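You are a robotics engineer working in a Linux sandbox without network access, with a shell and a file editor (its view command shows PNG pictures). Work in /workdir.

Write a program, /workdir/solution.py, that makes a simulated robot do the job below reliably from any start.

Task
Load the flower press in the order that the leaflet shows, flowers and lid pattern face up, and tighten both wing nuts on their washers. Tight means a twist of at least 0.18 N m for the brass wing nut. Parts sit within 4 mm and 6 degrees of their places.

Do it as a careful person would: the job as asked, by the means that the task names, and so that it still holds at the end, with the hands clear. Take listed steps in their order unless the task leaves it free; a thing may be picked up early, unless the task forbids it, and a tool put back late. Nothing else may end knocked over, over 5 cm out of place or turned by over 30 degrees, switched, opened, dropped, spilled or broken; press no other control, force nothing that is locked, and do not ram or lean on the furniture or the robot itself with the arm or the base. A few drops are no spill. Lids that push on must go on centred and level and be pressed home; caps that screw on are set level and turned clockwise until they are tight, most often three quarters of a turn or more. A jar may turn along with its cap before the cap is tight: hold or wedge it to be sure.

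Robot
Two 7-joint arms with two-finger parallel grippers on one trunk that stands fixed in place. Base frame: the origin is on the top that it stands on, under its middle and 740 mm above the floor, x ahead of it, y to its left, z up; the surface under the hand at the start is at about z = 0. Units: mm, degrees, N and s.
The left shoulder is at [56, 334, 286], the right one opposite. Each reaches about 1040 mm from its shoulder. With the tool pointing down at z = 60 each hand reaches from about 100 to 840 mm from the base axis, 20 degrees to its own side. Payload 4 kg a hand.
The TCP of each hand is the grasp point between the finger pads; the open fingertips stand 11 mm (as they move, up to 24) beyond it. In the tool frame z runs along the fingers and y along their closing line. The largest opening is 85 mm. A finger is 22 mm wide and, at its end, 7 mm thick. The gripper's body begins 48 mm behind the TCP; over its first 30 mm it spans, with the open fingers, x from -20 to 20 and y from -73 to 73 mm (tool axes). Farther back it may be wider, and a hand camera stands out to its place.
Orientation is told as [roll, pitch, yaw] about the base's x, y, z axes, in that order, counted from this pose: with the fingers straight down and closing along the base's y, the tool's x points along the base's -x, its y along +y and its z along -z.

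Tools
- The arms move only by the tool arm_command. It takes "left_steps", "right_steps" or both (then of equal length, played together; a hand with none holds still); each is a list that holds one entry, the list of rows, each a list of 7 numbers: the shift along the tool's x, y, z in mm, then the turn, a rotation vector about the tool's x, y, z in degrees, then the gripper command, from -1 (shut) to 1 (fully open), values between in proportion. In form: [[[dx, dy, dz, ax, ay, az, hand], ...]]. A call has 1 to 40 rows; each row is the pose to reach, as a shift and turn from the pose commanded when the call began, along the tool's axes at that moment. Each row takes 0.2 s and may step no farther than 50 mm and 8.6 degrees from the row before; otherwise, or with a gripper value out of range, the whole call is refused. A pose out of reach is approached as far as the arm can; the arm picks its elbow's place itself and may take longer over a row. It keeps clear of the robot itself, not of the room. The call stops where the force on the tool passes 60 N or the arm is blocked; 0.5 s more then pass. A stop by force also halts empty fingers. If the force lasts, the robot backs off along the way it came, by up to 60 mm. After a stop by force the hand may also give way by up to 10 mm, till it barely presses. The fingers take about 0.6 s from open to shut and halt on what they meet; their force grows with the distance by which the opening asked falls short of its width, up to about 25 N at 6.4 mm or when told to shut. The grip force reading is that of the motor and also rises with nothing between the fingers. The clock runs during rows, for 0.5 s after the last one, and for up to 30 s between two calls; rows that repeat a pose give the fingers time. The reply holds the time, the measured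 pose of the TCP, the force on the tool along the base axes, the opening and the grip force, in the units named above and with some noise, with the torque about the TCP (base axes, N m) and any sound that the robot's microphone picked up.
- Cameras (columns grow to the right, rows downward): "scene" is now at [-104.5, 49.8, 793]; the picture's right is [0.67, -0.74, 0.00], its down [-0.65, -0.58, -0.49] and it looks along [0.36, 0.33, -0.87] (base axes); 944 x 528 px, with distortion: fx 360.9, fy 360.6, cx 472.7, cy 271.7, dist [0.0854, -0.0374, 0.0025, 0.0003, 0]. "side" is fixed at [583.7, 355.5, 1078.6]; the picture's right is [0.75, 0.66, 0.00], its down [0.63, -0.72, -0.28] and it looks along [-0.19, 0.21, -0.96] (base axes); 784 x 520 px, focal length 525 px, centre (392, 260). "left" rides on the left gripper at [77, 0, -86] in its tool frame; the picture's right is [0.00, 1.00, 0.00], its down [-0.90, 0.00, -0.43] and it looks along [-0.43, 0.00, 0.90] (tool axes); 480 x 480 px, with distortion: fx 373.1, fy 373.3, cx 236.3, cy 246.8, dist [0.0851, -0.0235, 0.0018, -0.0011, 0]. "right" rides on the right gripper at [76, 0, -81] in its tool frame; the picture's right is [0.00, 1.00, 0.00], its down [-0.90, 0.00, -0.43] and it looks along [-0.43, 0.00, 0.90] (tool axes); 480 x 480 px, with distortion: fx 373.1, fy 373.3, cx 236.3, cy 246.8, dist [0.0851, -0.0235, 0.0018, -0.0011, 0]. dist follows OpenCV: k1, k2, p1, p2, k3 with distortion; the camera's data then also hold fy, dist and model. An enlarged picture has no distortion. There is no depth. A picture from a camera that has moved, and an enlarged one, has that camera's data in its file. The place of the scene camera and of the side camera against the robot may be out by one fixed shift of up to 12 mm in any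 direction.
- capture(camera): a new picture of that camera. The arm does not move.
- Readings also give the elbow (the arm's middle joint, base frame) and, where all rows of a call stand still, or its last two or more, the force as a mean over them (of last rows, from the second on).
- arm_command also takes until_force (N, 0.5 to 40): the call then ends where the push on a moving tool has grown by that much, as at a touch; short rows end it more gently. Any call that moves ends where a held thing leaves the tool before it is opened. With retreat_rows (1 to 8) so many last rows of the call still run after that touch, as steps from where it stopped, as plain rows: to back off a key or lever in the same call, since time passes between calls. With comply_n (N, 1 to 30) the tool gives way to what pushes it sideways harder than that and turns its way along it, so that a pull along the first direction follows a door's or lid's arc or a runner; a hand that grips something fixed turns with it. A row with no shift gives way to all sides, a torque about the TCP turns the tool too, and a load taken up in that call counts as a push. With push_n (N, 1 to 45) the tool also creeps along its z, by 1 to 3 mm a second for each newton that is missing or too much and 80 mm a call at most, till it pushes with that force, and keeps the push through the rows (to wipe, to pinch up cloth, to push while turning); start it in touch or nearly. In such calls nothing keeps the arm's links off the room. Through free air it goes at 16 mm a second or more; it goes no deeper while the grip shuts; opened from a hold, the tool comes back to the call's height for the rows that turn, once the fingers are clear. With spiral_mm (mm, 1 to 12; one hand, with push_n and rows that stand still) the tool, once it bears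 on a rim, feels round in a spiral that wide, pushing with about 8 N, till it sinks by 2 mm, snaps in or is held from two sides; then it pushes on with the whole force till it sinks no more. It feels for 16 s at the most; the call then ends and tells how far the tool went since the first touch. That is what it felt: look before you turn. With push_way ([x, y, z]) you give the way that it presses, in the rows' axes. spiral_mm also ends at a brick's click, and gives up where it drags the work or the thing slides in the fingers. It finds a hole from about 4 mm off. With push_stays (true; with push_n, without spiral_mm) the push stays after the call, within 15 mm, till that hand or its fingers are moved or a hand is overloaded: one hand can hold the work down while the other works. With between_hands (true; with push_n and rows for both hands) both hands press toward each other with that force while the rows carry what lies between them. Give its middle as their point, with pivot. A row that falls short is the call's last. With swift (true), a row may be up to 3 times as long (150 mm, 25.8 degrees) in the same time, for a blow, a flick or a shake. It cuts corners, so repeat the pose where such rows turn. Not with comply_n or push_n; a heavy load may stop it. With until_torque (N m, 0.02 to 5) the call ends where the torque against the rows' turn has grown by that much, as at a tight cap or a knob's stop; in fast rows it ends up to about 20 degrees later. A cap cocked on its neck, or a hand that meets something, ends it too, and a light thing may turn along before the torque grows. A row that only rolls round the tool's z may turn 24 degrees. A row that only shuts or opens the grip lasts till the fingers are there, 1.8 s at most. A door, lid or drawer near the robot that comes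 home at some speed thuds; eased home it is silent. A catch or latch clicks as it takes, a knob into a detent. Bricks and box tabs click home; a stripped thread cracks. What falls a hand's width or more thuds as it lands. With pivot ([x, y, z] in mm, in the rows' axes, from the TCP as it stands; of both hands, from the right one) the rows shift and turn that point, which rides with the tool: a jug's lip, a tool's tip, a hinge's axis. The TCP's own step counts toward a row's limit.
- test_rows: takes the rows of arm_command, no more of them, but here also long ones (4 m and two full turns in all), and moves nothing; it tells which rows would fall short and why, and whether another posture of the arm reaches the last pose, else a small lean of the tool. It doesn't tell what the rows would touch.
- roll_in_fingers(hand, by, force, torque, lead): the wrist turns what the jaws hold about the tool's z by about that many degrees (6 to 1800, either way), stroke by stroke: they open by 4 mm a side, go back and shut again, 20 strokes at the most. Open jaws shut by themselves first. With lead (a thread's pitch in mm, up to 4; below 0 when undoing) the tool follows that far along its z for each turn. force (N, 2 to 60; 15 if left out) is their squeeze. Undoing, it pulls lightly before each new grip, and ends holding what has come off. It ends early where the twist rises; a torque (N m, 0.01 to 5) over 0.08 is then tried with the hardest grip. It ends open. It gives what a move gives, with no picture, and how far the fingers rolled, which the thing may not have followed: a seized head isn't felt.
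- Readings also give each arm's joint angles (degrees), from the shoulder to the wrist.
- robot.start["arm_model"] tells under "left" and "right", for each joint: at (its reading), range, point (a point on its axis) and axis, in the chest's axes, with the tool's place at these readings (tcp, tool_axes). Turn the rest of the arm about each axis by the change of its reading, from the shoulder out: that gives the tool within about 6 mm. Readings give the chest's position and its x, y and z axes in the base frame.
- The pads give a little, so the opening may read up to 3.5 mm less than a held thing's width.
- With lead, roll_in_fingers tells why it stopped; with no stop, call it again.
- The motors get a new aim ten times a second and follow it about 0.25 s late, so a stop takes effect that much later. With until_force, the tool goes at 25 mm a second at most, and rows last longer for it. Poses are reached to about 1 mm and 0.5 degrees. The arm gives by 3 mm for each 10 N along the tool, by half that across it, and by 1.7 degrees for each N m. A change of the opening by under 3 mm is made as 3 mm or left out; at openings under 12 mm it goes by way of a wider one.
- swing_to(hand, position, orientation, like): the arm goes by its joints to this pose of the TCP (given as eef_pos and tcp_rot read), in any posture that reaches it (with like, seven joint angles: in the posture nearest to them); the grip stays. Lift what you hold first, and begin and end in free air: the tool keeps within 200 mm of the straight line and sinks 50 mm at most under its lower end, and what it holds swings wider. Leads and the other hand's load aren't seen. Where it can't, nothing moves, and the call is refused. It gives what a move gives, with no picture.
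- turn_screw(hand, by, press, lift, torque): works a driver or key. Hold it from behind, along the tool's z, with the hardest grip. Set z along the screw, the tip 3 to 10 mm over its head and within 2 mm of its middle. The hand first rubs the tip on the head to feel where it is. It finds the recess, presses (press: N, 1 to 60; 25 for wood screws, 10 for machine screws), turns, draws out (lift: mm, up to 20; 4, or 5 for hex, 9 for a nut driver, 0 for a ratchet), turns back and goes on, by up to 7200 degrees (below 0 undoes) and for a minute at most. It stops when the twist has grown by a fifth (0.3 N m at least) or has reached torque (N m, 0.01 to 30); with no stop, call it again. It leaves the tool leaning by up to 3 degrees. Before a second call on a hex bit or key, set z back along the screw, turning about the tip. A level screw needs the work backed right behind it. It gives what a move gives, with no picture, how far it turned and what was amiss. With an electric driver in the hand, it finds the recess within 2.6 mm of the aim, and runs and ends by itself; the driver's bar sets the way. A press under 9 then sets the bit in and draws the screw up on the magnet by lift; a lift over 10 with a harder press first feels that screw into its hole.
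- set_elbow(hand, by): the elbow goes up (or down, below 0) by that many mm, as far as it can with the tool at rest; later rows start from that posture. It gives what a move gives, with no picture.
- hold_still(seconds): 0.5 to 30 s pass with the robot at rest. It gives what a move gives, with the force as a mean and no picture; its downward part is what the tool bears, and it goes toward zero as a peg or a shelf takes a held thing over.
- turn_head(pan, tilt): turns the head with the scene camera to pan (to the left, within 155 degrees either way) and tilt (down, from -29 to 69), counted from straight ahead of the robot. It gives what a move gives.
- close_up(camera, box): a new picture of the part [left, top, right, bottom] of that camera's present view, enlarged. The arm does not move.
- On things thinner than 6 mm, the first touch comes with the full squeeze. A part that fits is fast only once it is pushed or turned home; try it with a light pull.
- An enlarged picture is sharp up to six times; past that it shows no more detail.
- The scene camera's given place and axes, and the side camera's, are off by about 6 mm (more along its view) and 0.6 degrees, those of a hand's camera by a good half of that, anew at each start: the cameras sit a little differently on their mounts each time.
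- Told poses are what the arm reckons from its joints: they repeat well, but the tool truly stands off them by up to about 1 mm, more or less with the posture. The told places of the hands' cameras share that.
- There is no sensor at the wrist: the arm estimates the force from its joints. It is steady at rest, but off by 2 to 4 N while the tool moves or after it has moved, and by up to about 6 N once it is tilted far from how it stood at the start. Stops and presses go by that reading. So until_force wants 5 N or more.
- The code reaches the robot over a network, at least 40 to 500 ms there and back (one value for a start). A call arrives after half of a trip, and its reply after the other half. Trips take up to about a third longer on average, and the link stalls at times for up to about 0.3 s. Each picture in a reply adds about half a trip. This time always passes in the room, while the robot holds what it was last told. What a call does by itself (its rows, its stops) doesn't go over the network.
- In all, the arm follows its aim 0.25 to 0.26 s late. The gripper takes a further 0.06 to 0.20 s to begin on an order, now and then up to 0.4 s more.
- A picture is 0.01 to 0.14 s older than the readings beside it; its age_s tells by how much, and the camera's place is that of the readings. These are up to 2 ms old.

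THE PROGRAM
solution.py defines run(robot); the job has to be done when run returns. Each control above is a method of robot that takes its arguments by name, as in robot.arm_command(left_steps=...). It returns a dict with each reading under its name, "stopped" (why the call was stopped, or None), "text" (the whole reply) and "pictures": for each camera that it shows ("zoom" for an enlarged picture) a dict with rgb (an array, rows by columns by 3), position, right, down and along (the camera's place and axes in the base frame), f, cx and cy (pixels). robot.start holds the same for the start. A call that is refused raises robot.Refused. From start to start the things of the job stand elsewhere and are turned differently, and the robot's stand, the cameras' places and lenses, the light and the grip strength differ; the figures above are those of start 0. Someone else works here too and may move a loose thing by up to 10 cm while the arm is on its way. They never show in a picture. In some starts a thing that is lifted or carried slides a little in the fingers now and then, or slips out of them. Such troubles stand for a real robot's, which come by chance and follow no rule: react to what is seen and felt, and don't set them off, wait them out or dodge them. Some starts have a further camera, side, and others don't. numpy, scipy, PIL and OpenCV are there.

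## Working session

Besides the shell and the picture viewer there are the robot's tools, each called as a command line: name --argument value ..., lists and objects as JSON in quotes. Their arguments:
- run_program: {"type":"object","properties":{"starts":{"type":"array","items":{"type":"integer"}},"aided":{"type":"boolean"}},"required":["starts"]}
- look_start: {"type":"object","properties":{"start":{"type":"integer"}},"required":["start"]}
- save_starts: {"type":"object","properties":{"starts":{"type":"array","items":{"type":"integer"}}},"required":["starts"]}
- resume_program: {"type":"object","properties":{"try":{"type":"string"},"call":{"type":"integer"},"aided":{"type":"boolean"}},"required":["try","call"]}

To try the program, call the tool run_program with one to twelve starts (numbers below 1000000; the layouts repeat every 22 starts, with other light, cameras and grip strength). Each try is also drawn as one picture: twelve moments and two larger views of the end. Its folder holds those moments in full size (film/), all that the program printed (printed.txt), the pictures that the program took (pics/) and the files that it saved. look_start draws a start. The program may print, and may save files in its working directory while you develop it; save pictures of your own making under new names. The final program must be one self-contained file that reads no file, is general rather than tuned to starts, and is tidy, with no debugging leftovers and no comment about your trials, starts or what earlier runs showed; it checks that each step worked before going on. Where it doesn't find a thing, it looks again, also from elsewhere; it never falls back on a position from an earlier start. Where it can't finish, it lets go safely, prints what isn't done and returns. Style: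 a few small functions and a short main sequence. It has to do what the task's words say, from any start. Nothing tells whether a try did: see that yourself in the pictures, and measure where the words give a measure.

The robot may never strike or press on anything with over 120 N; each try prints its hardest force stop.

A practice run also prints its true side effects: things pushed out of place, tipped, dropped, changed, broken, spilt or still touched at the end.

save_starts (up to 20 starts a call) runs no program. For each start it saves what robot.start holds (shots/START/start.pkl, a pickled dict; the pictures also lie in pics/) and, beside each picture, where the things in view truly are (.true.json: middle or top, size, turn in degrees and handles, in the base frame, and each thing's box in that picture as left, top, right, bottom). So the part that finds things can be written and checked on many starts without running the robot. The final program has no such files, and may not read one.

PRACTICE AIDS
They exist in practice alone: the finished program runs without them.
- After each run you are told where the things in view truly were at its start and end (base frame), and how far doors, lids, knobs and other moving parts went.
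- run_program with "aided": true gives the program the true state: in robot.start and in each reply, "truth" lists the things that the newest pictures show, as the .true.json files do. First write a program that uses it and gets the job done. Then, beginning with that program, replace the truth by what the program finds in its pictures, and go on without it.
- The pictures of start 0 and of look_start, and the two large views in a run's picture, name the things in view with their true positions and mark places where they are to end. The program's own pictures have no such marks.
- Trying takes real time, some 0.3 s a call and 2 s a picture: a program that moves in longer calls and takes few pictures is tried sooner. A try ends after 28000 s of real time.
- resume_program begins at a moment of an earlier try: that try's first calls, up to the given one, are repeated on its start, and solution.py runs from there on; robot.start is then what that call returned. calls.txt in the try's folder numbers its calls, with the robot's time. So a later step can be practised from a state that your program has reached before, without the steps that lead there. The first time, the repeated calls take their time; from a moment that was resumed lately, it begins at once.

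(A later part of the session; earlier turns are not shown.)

```bash
cd /workdir; ls; wc -l src/*.py; cat dev/c.sh
```

```text
__pycache__
dev
old
pics
runs
shots
solution.py
src
start0
view
  351 src/a_core.py
  105 src/b_fit.py
  152 src/c_boards.py
  253 src/d_bench.py
  200 src/e_layers.py
  159 src/f_small.py
   60 src/g_washers.py
  260 src/h_nuts.py
   39 src/z_main.py
 1579 total
c(){ sed 's/ypr//g; s/  */ /g; s/np.float64//g; s/ s0.00.0.00//; s/\[ /[/g' | cut -c1-${1:-170}; }
lastpart(){ n=$(grep -n DONE runs/$1/log.txt | tail -1 | cut -d: -f1); sed -n "$n,\$p" runs/$1/log.txt; }
```

```bash
cd /workdir; cat src/a_core.py src/b_fit.py
```

```text
"""Load the flower press as its leaflet shows and tighten both wing nuts (mm, degrees, N)."""
import contextlib
from functools import partial

import cv2
import numpy as np
from numpy.linalg import norm
from scipy import ndimage, optimize
from scipy.spatial.transform import Rotation

UP = np.array([0.0, 0.0, 1.0])
DOWNWARD = np.diag([-1.0, 1.0, -1.0])
NOTHING = np.zeros((1, 3))
UPPER_ARM, FOREARM, WRIST, HEADROOM = 421.0, 314.0, 310.0, 78.0


class Trouble(Exception):
    """A step did not come out as it should."""


def expect(condition, complaint):
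    if not condition:
        raise Trouble(complaint)


# Geometry

def turn(vector):
    return Rotation.from_rotvec(vector, degrees=True).as_matrix()


def turn_of(matrix):
    return Rotation.from_matrix(matrix).as_rotvec(degrees=True)


def spin(yaw):
    return turn(UP * yaw)


def wrap(angle, period=360.0):
    return (angle + period / 2) % period - period / 2


def bearing(vector):
    return np.degrees(np.arctan2(vector[1], vector[0]))


def attitude(yaw, lean=0.0, roll=0.0):
    """Tool axes; a positive lean swings the hand's camera over the top."""
    return Rotation.from_euler('xyz', [roll, lean, yaw], degrees=True).as_matrix() @ DOWNWARD


def angles_of(axes):
    return Rotation.from_matrix(axes @ DOWNWARD).as_euler('xyz', degrees=True)[::-1]


def block(xs, ys, zs):
    return np.array([[x, y, z] for x in xs for y in ys for z in zs], float)


def ring(radius, centre=(0, 0, 0), count=24):
    angle = np.linspace(0, 2 * np.pi, count, endpoint=False)
    return np.stack([np.cos(angle), np.sin(angle), 0 * angle], -1) * radius + centre


class Pose:
    """A place with axes; for a fitted thing also the share of its edges that show and that the picture bears out."""

    def __init__(self, place, axes=np.eye(3), support=0.0, seen=0.0):
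        self.place, self.axes, self.support, self.seen = np.array(place, float), axes, support, seen

    def __add__(self, shift):
        return Pose(self.place + shift, self.axes)

    def __matmul__(self, other):
        return Pose(self.at(other.place), self.axes @ other.axes)

    def inverse(self):
        return Pose(-self.place @ self.axes, self.axes.T)

    def at(self, points):
        return self.place + np.asarray(points, float) @ self.axes.T

    def turned(self, vector):
        return Pose(self.place, self.axes @ turn(vector))

    def lifted_to(self, height):
        return Pose([*self.place[:2], height], self.axes)

    def gap_to(self, other):
        return norm((self.place - other.place)[:2])

    @property
    def yaw(self):
        return bearing(self.axes[:, 0])

    @property
    def tilt(self):
        return np.degrees(np.arccos(np.clip(self.axes[2, 2], -1, 1)))


def finger_length(gap):
    """How far the fingertips stand beyond the TCP at this opening."""
    return np.sqrt(57.15 ** 2 - (gap / 2 - 5.2) ** 2) - 32.5


def gripper_solids(gap, spare=0.0):
    """The fingers and their links as convex bodies in the tool frame."""
    tip, inner = finger_length(gap), gap / 2
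    finger = np.vstack([block([-11 - spare, 11 + spare], [inner - spare, inner + 7 + spare], [tip + spare]),
                        block([-11 - spare, 11 + spare], [inner - spare, inner + 13 + spare], [tip - 38])])
    links = np.vstack([block([-19, 19], [inner + 4, inner + 33], [tip - 42]), block([-19, 19], [inner + 4, 62], [-55])])
    return [finger, finger * [1, -1, 1], links, links * [1, -1, 1]]


def gripper_points(width, opening):
    """Points all over the gripper as it closes from an opening to a width, in the tool frame."""
    across = np.outer([-1, 1], np.linspace(width / 2, opening / 2 + 8, 3)).ravel()
    return np.vstack([block(np.linspace(-11, 11, 5), across, finger_length(width) - np.array([0, 4, 8, 14, 24, 36])),
                      block(np.linspace(-19, 19, 5), np.linspace(-1, 1, 15) * (opening / 2 + 34), [finger_length(opening) - 42]),
                      block([-20, 20], np.linspace(-70, 70, 9), [-50, -75]), block([-45, 45], [-40, 0, 40], [-85, -120, -160])])


# The robot

def camera_pose(picture):
    axes = np.array([picture[k] for k in ('right', 'down', 'along')]).T
    return Pose(picture['position'], Rotation.from_matrix(axes).as_matrix())


class View:
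    """A hand camera's picture with its place in the base frame."""

    def __init__(self, picture, hand):
        self.rgb, self.gap = picture['rgb'], hand.gap
        self.tool = Pose(hand.now.place, camera_pose(picture).axes @ hand.camera.axes.T)
        self.told = self.tool @ hand.camera
        self.focal = np.array([picture['f'], picture.get('fy', picture['f'])])
        self.centre = np.array([picture['cx'], picture['cy']])
        self.dist = np.array(picture.get('dist', np.zeros(5)), float)
        self.correct(hand.mount)
        self.prepare()

    def prepare(self):
        self.colour = self.rgb.astype(np.float32)
        self.clear = np.pad(np.full(np.subtract(self.rgb.shape[:2], 4), 255, np.uint8), 2)
        for solid in gripper_solids(self.gap, 1.2):
            self.hide(self.tool.at(solid))

    def correct(self, mount):
        """Apply the camera's shift and turn on its mount, given in tool axes."""
        self.eye = self.told.place + self.tool.axes @ mount[:3]
        self.axes = turn(self.tool.axes @ mount[3:]) @ self.told.axes

    def project(self, points):
        local = (points - self.eye) @ self.axes
        flat = np.clip(local[..., :2] / np.maximum(local[..., 2:], 1e-3), -1.2, 1.2)
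        x, y, (k1, k2, p1, p2, k3) = flat[..., 0], flat[..., 1], self.dist
        r = x * x + y * y
        bend = np.stack([2 * p1 * x * y + p2 * (r + 2 * x * x), p1 * (r + 2 * y * y) + 2 * p2 * x * y], -1)
        return (flat * (1 + r * (k1 + r * (k2 + r * k3)))[..., None] + bend) * self.focal + self.centre

    def slid(self, points, height):
        """The points at this height that show at the same places of the picture."""
        return self.eye + (points - self.eye) * (height - self.eye[2]) / (points[..., 2:] - self.eye[2])

    def middle(self, height):
        """The point at this height that shows in the middle of what the fingers leave of the picture."""
        return self.slid(self.eye + self.axes @ [0, -0.11, 1], height)

    def pixels(self, places, image=None):
        flat = places.reshape(-1, 2).astype(np.float32)
        padded = np.pad(flat, ((0, 1024 - len(flat) % 1024), (0, 0))).reshape(-1, 1024, 2)
        values = cv2.remap(self.colour if image is None else image, padded, None, cv2.INTER_LINEAR)
        values = values.reshape(padded.size // 2, -1)
        return values[:len(flat)].reshape(*places.shape[:-1], values.shape[1])

    def sees(self, places):
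        return self.pixels(places, self.clear)[..., 0] > 250

    def hide(self, corners):
        """Leave out the part of the picture that this convex body covers."""
        cv2.fillConvexPoly(self.clear, cv2.convexHull(self.project(corners).astype(np.int32)), 0)

    def clutter(self, corners):
        """A map of all in the picture that is neither the bare blue table nor the convex body with these corners."""
        busy = (self.colour[..., 0] > self.colour[..., 2]).astype(np.float32)
        return cv2.fillConvexPoly(busy, cv2.convexHull(self.project(corners).astype(np.int32)), 0)

    def plan(self, pose, half, grain=1.0):
        """A patch of a pose's x-y plane as seen from above: its x and y, its colours and which of them show."""
        x, y = np.meshgrid(*(np.arange(-h, h + grain / 2, grain) for h in half))
        places = self.project(pose.at(np.stack([x, y, 0 * x], -1)))
        return x, y, self.pixels(places), self.sees(places)


class Hand:
    """One arm with its gripper and camera."""

    def __init__(self, robot, side):
        self.robot, self.side, self.sign = robot, side, 1 if side == 'left' else -1
        self.shoulder = np.array(robot.start['arm_model'][side]['point'][1]) + robot.start['chest position']
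        self.mount, self.burden = np.zeros(6), NOTHING
        self.note(robot.start)
        self.aim, self.aim_gap = self.now, min(self.gap, 85.0)
        self.camera = self.now.inverse() @ camera_pose(robot.start['pictures'][side])

    def note(self, reply):
        self.reply = reply
        self.now = Pose(reply[f'{self.side}_eef_pos'], attitude(*reply[f'{self.side}_tcp_rot'][::-1]))
        self.gap = reply[f'{self.side}_finger_gap']
        self.force = np.array(reply[f'{self.side}_wrist_force'])
        self.torque = np.array(reply[f'{self.side}_ft_torque'])
        self.joints = np.array(reply[f'{self.side}_joint angles'])

    def play(self, poses, **options):
        """Run through these poses, one a row; tell whether the arm was stopped on the way."""
        for first in range(0, len(poses), 40):
            part = poses[first:first + 40]
            steps = [self.aim.inverse() @ pose for pose in part]
            rows = [np.r_[step.place, turn_of(step.axes), self.aim_gap / 42.5 - 1].tolist() for step in steps]
            self.note(self.robot.arm_command(**{f'{self.side}_steps': [rows]}, **options))
            self.aim = self.now if self.reply['stopped'] or 'out of reach' in self.reply['text'] else part[-1]
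            if 'left the tool' in (self.reply['stopped'] or ''):
                self.burden = NOTHING
                raise Trouble('the part has slipped out of the fingers')
            if self.reply['stopped']:
                return True
        return False

    @staticmethod
    def path(start, goal, step=45.0, swing=None, arch=1):
        """Rows along a line, turning by the given yaw or else the short way round; an arch puts off the change of height."""
        begin, shift = angles_of(start.axes), goal.place - start.place
        change = wrap(angles_of(goal.axes) - begin)
        change[0] = change[0] if swing is None else swing
        count = int(max(norm(shift * [1, 1, arch]) / step, np.hypot(abs(change[0]) + abs(change[2]), change[1]) / 8.2)) + 1
        return [Pose(start.place + shift * [k, k, k ** arch], attitude(*(begin + change * k))) for k in np.arange(1, count + 1) / count]

    def move(self, goal, step=45.0, rest=1, **options):
        return self.play(self.path(self.aim, goal, step) + [goal] * rest, **options)

    def feel(self, goal, force=8.0):
        """Go gently to a pose; tell whether something was touched before it."""
        return self.move(goal, step=4.0, until_force=force)

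    def trimmed(self, goal):
        """The aim that makes up for what the joints fell short by in the last move."""
        expect(norm(self.aim.place - self.now.place) < 4 and 'out of reach' not in self.reply['text'], 'the arm does not get there')
        return self.aim @ self.now.inverse() @ goal

    def sink(self, goal):
        """Come straight down to a pose exactly."""
        self.move(goal + UP * 9, step=10.0)
        for height in (4, 0):
            self.move(self.trimmed(goal + UP * height), rest=2)

    def grip(self, gap):
        self.aim_gap = float(np.clip(gap, 0, 85))
        self.play([self.aim])

    def limbs(self, pose):
        """The wrist, and the highest place that the elbow can take, with the tool at this pose."""
        wrist = pose.at([0, 0, -WRIST])
        line = wrist - self.shoulder
        span = norm(line)
        along = np.clip((UPPER_ARM ** 2 + span ** 2 - FOREARM ** 2) / (2 * span), -UPPER_ARM, UPPER_ARM)
        above = UP - line * line[2] / span ** 2
        return wrist, self.shoulder + line / span * along + above / norm(above) * np.sqrt(UPPER_ARM ** 2 - along ** 2)

    def wrist_angles(self, pose):
        """The wrist's bend, and its twist from the middle of its range."""
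        wrist, elbow = self.limbs(pose)
        x, y, z = (wrist - elbow) @ pose.axes
        return np.degrees(np.arctan2(np.hypot(x, y), z)), np.degrees(np.arctan2(y, x))

    def ease(self, pose):
        """How far the arm stays from its limits at this pose, and the wrist from bending backwards, roughly in degrees."""
        (wrist, elbow), (bend, twist) = self.limbs(pose), self.wrist_angles(pose)
        span, forearm = norm(wrist - self.shoulder), wrist - elbow
        inward = np.cross(np.cross(elbow - self.shoulder, forearm), forearm)
        droop = bearing(np.array([forearm / norm(forearm), inward / (norm(inward) + 1e-9)]) @ pose.axes[:, 2])
        return min((span - 245) / 2, (730 - span) / 2, 117 - bend, droop - 5, 175 - abs(twist))

    def easiest(self, poses, enough=20.0):
        """The first of these poses that the arm takes with ease, or else the least strained one."""
        return max(poses, key=lambda pose: min(self.ease(pose), enough))

    def crossing(self, start, goal):
        """Rows between two high poses that turn the way round that the wrist allows and strain the arm least."""
        sweep = wrap(bearing(self.limbs(goal)[0] - self.shoulder) - bearing(self.limbs(start)[0] - self.shoulder))
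        twist = wrap(self.wrist_angles(goal)[1] + 180 * (self.joints[5] < 0))
        wanted = twist + self.sign * self.joints[6] + sweep
        yaws = angles_of(start.axes)[0], angles_of(goal.axes)[0]
        swing = wanted + wrap(yaws[1] - yaws[0] - wanted)
        early, late = Pose(start.place, goal.axes), Pose(goal.place, start.axes)
        first, last = Pose(start.place, attitude(yaws[0])), Pose(goal.place, attitude(yaws[1]))
        arches = (3, 2, 1) if start.place[2] > goal.place[2] + 100 else (1,)
        ways = [self.path(start, goal, swing=swing, arch=arch) for arch in arches]
        ways += [self.path(start, first) + self.path(first, last, swing=swing, arch=arches[0]) + self.path(last, goal),
                 self.path(start, late, arch=arches[0]) + self.path(late, goal, swing=swing),
                 self.path(start, early, swing=swing) + self.path(early, goal, arch=arches[0])]
        eases = [min(12.0, *(self.ease(pose) for pose in way)) for way in ways]
        return next(way for way, ease in zip(ways, eases) if ease >= max(eases) - 2)

    def clear(self, pose, height=0.0):
        """The pose raised to this height, and so far that the fingers and their load pass over all the work."""
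        return pose.lifted_to(max(pose.place[2], height, HEADROOM + 35, HEADROOM - (self.burden @ pose.axes[2]).min()))

    def travel(self, goal, height=0.0):
        """Rise, cross over and come down at the pose."""
        self.unfold(goal)
        start, over = self.clear(self.aim, height), self.clear(goal, height)
        rows = self.path(self.aim, start) if start.place[2] > self.aim.place[2] else []
        expect(not self.play(rows + self.crossing(start, over) + [over] * 2), 'the arm was stopped on its way')
        self.unfold(goal)
        sag = self.limbs(self.aim)[1][2] - self.reply[f'{self.side}_elbow'][2]
        if sag > 25:
            with contextlib.suppress(self.robot.Refused):
                self.note(self.robot.set_elbow(hand=self.side, by=float(sag)))
        miss = self.now.place - self.aim.place
        self.aim = self.now if norm(miss) > 2 else self.aim + 0.3 * miss
        if norm(self.aim.place - goal.place) > 1.5:
            expect(not self.move(goal, rest=2), 'the arm was stopped on its way')

    def unfold(self, goal):
        """If the shoulder or the wrist is bent backwards and the hand is empty, swing into the plain posture high over a pose."""
        if not self.burden.any() and (self.joints[5] < 0 or self.joints[1] < 0 and abs(self.joints[2]) > 60):
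            say(self, 'unfold')
            high = goal.lifted_to(max(goal.place[2], 300))
            self.move(self.aim.lifted_to(high.place[2]))
            like = [-self.sign * bearing(high.place - self.shoulder), 25, 0, 65, 0, 90, -self.sign * self.wrist_angles(high)[1]]
            with contextlib.suppress(self.robot.Refused):
                self.note(self.robot.swing_to(hand=self.side, position=high.place.tolist(), like=np.array(like).tolist(),
                                              orientation=angles_of(high.axes)[::-1].tolist()))
                self.aim = self.now

    def stance(self, point, axes, distance, pixel=(240, 170)):
        """The pose with these axes from which the point shows at this pixel from this far."""
        ray = self.camera.axes @ np.append((np.array(pixel) - 240) / 373, 1)
        return Pose(point - axes @ (self.camera.place + self.mount[:3] + distance * ray / norm(ray)), axes)

    def look(self):
        return View(self.robot.capture(camera=self.side)['pictures'][self.side], self)

    def enlarge(self, view, point, half):
        """A closer picture of what lies within this distance of a point of the present view."""
        size = np.clip(half * view.focal[0] / norm(point - view.eye), 40, 200)
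        middle = np.clip(view.project(point), size, len(view.rgb) - size)
        box = np.round([*(middle - size), *(middle + size)]).astype(int).tolist()
        return View(self.robot.close_up(camera=self.side, box=box)['pictures']['zoom'], self)


# Fitting shapes to pictures

class Shape:
    """What draws a thing's edges in a picture: closed lines, and the outlines of convex solids."""

    def __init__(self, lines=(), solids=(), pitch=1.0):
        self.lines, self.solids, self.pitch = list(lines), list(solids), pitch

    def edges(self, view, pose):
        """Points on the edges in the thing's own frame, and the edges' normals in the picture."""
        drawn = [view.project(pose.at(solid)).astype(np.float32) for solid in self.solids]
        orders = [cv2.convexHull(flat, returnPoints=False)[:, 0] for flat in drawn]
        points, normals = [], []
        lines = [line for line in self.lines if not orders or line[0, 2] < pose.inverse().at(view.eye)[2]]
        for k, loop in enumerate([solid[order] for solid, order in zip(self.solids, orders)] + lines):
            loop = np.vstack([loop, loop[:1]])
            way = np.append(0, np.cumsum(norm(np.diff(loop, axis=0), axis=1)))
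            marks = np.arange(self.pitch / 2, way[-1] - 0.05, self.pitch)
            here, ahead = (np.stack([np.interp(marks + d, way, c) for c in loop.T], -1) for d in (0, 0.05))
            flat = view.project(pose.at(here))
            along = view.project(pose.at(ahead)) - flat
            keep = norm(along, axis=1) > 0.3 * np.percentile(norm(along, axis=1), 90) + 1e-9
            for j, order in enumerate(orders):
                if j != k < len(orders):
                    keep &= np.array([cv2.pointPolygonTest(drawn[j][order], tuple(p), False) < 0 for p in flat], bool)
            points.append(here[keep])
            normals.append(along[keep, ::-1] * [1, -1] / norm(along[keep], axis=1)[:, None])
        return np.vstack(points), np.vstack(normals)


def nearest_edges(view, flat, normals, reach):
    """How far along each normal the best colour edge lies (pixels), how strong it is, and whether it shows."""
    steps = np.arange(-np.ceil(reach) - 3, np.ceil(reach) + 3.1, 0.5)
    lines = flat[:, None] + normals[:, None] * steps[:, None]
    beside = normals[:, None, ::-1] * [1, -1]
    colours = sum(view.pixels(lines + beside * k) for k in (-1, 0, 1)) / 3
    slope = norm(ndimage.gaussian_filter1d(colours, 1.6, axis=1, order=1), axis=2) * 2
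    peaks = (slope >= np.roll(slope, 1, 1)) & (slope >= np.roll(slope, -1, 1)) & (np.abs(steps) <= reach)
    best = np.clip(np.argmax(peaks * np.sqrt(slope) * (1 - 0.5 * (steps / (reach + 1)) ** 2), axis=1), 1, len(steps) - 2)
    low, top, high = (slope[np.arange(len(flat)), best + k] for k in (-1, 0, 1))
    shift = steps[best] + 0.25 * np.clip((high - low) / np.maximum(2 * top - low - high, 1e-6), -1, 1)
    return shift, top * peaks.any(1), view.sees(lines[:, [3, len(steps) // 2, -4]]).all(1)


def refine(views, shape, pose, freedom, reach=4.0, tolerance=0.35):
    """Fit a pose to the pictures' edges; freedom is the spread of its three shifts and three turns in its own axes."""
    freedom = np.array(freedom, float)
    free = np.flatnonzero(freedom)

    def moved(values):
        change = np.zeros(6)
        change[free] = values * freedom[free]
        return pose @ Pose(change[:3], turn(change[3:]))

    def misfit(values):
        now = moved(values)
        return np.concatenate([((view.project(now.at(points)) - goal) * normals).sum(1)
                               for view, points, goal, normals in matches] + [values])

    values = np.zeros(len(free))
    for span in (reach, reach, reach / 2, reach / 4, 0, 0):
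        now, matches, hits, total = moved(values), [], [], 1
        for view in views:
            scale = view.focal[0] / norm(now.place - view.eye)
            points, normals = shape.edges(view, now)
            flat = view.project(now.at(points))
            shift, strength, shows = nearest_edges(view, flat, normals, max(span * scale, 2 * tolerance * scale, 2.0))
            good, unit = shows & (strength > 2.5), max(max(tolerance, span / 3) * scale, 0.7)
            matches.append((view, points[good], (flat + normals * shift[:, None])[good], normals[good] / unit))
            hits.append((good & (np.abs(shift) < unit))[shows])
            total += len(points)
        values = optimize.least_squares(misfit, values, loss='cauchy', f_scale=0.6, max_nfev=8).x
    hits, result = np.concatenate(hits), moved(values)
    result.support, result.seen = hits.sum() / max(len(hits), 8), len(hits) / total
    return result


def seek(view, shape, poses, radius, grain):
    """Where the picture's edges match the shape in one of these poses, shifted level by up to a radius; the best first."""
    centre = poses[0].place
    size = int(max(norm(part, axis=1).max() for part in shape.lines + shape.solids) * 1.3 / grain) + 2
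    x, y, colours, shows = view.plan(Pose(centre), [(round(radius / grain) + size) * grain] * 2, grain)
    smooth = cv2.GaussianBlur(np.sqrt(colours), (0, 0), 0.8)
    slopes = (cv2.Sobel(smooth, cv2.CV_32F, 1, 0) + 1j * cv2.Sobel(smooth, cv2.CV_32F, 0, 1)) / 8
    field = (slopes ** 2).sum(2) / ((np.abs(slopes) ** 2).sum(2) + 0.012) * ndimage.binary_erosion(shows, iterations=2)
    stretch = view.project(centre + np.eye(3)[:2]) - view.project(centre)
    scores = []
    for pose in poses:
        points, normals = shape.edges(view, pose)
        cells = (view.slid(pose.at(points), centre[2]) - centre)[:, :2] / grain
        kernel = np.zeros((2 * size + 1, 2 * size + 1), complex)
        np.add.at(kernel, tuple(np.clip(cells.round().astype(int) + size, 0, 2 * size).T[::-1]),
                  np.exp(2j * np.angle(normals @ stretch.T @ [1, 1j])) / len(points))
        scores.append(cv2.filter2D(field.real, -1, kernel.real) + cv2.filter2D(field.imag, -1, kernel.imag))
    best, which = np.max(scores, 0) * (np.hypot(x, y) <= radius), np.argmax(scores, 0)
    peaks = sorted(map(tuple, np.argwhere((best == ndimage.maximum_filter(best, size // 2 + 1)) & (best > 0.15))), key=lambda at: -best[at])
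    return [Pose(poses[which[at]].place + [x[at], y[at], 0], poses[which[at]].axes, best[at]) for at in peaks[:12]]


def locate(view, shape, poses, radius, grain, freedom, count=2):
    """Search round these poses and fit the best matches; the support is zero where there is none."""
    fits = [refine([view], shape, pose, freedom, 5 * grain, grain) for pose in seek(view, shape, poses, radius, grain)[:count]]
    return max(fits + [Pose(poses[0].place, poses[0].axes)], key=lambda pose: pose.support * min(pose.seen + 0.4, 1))
```

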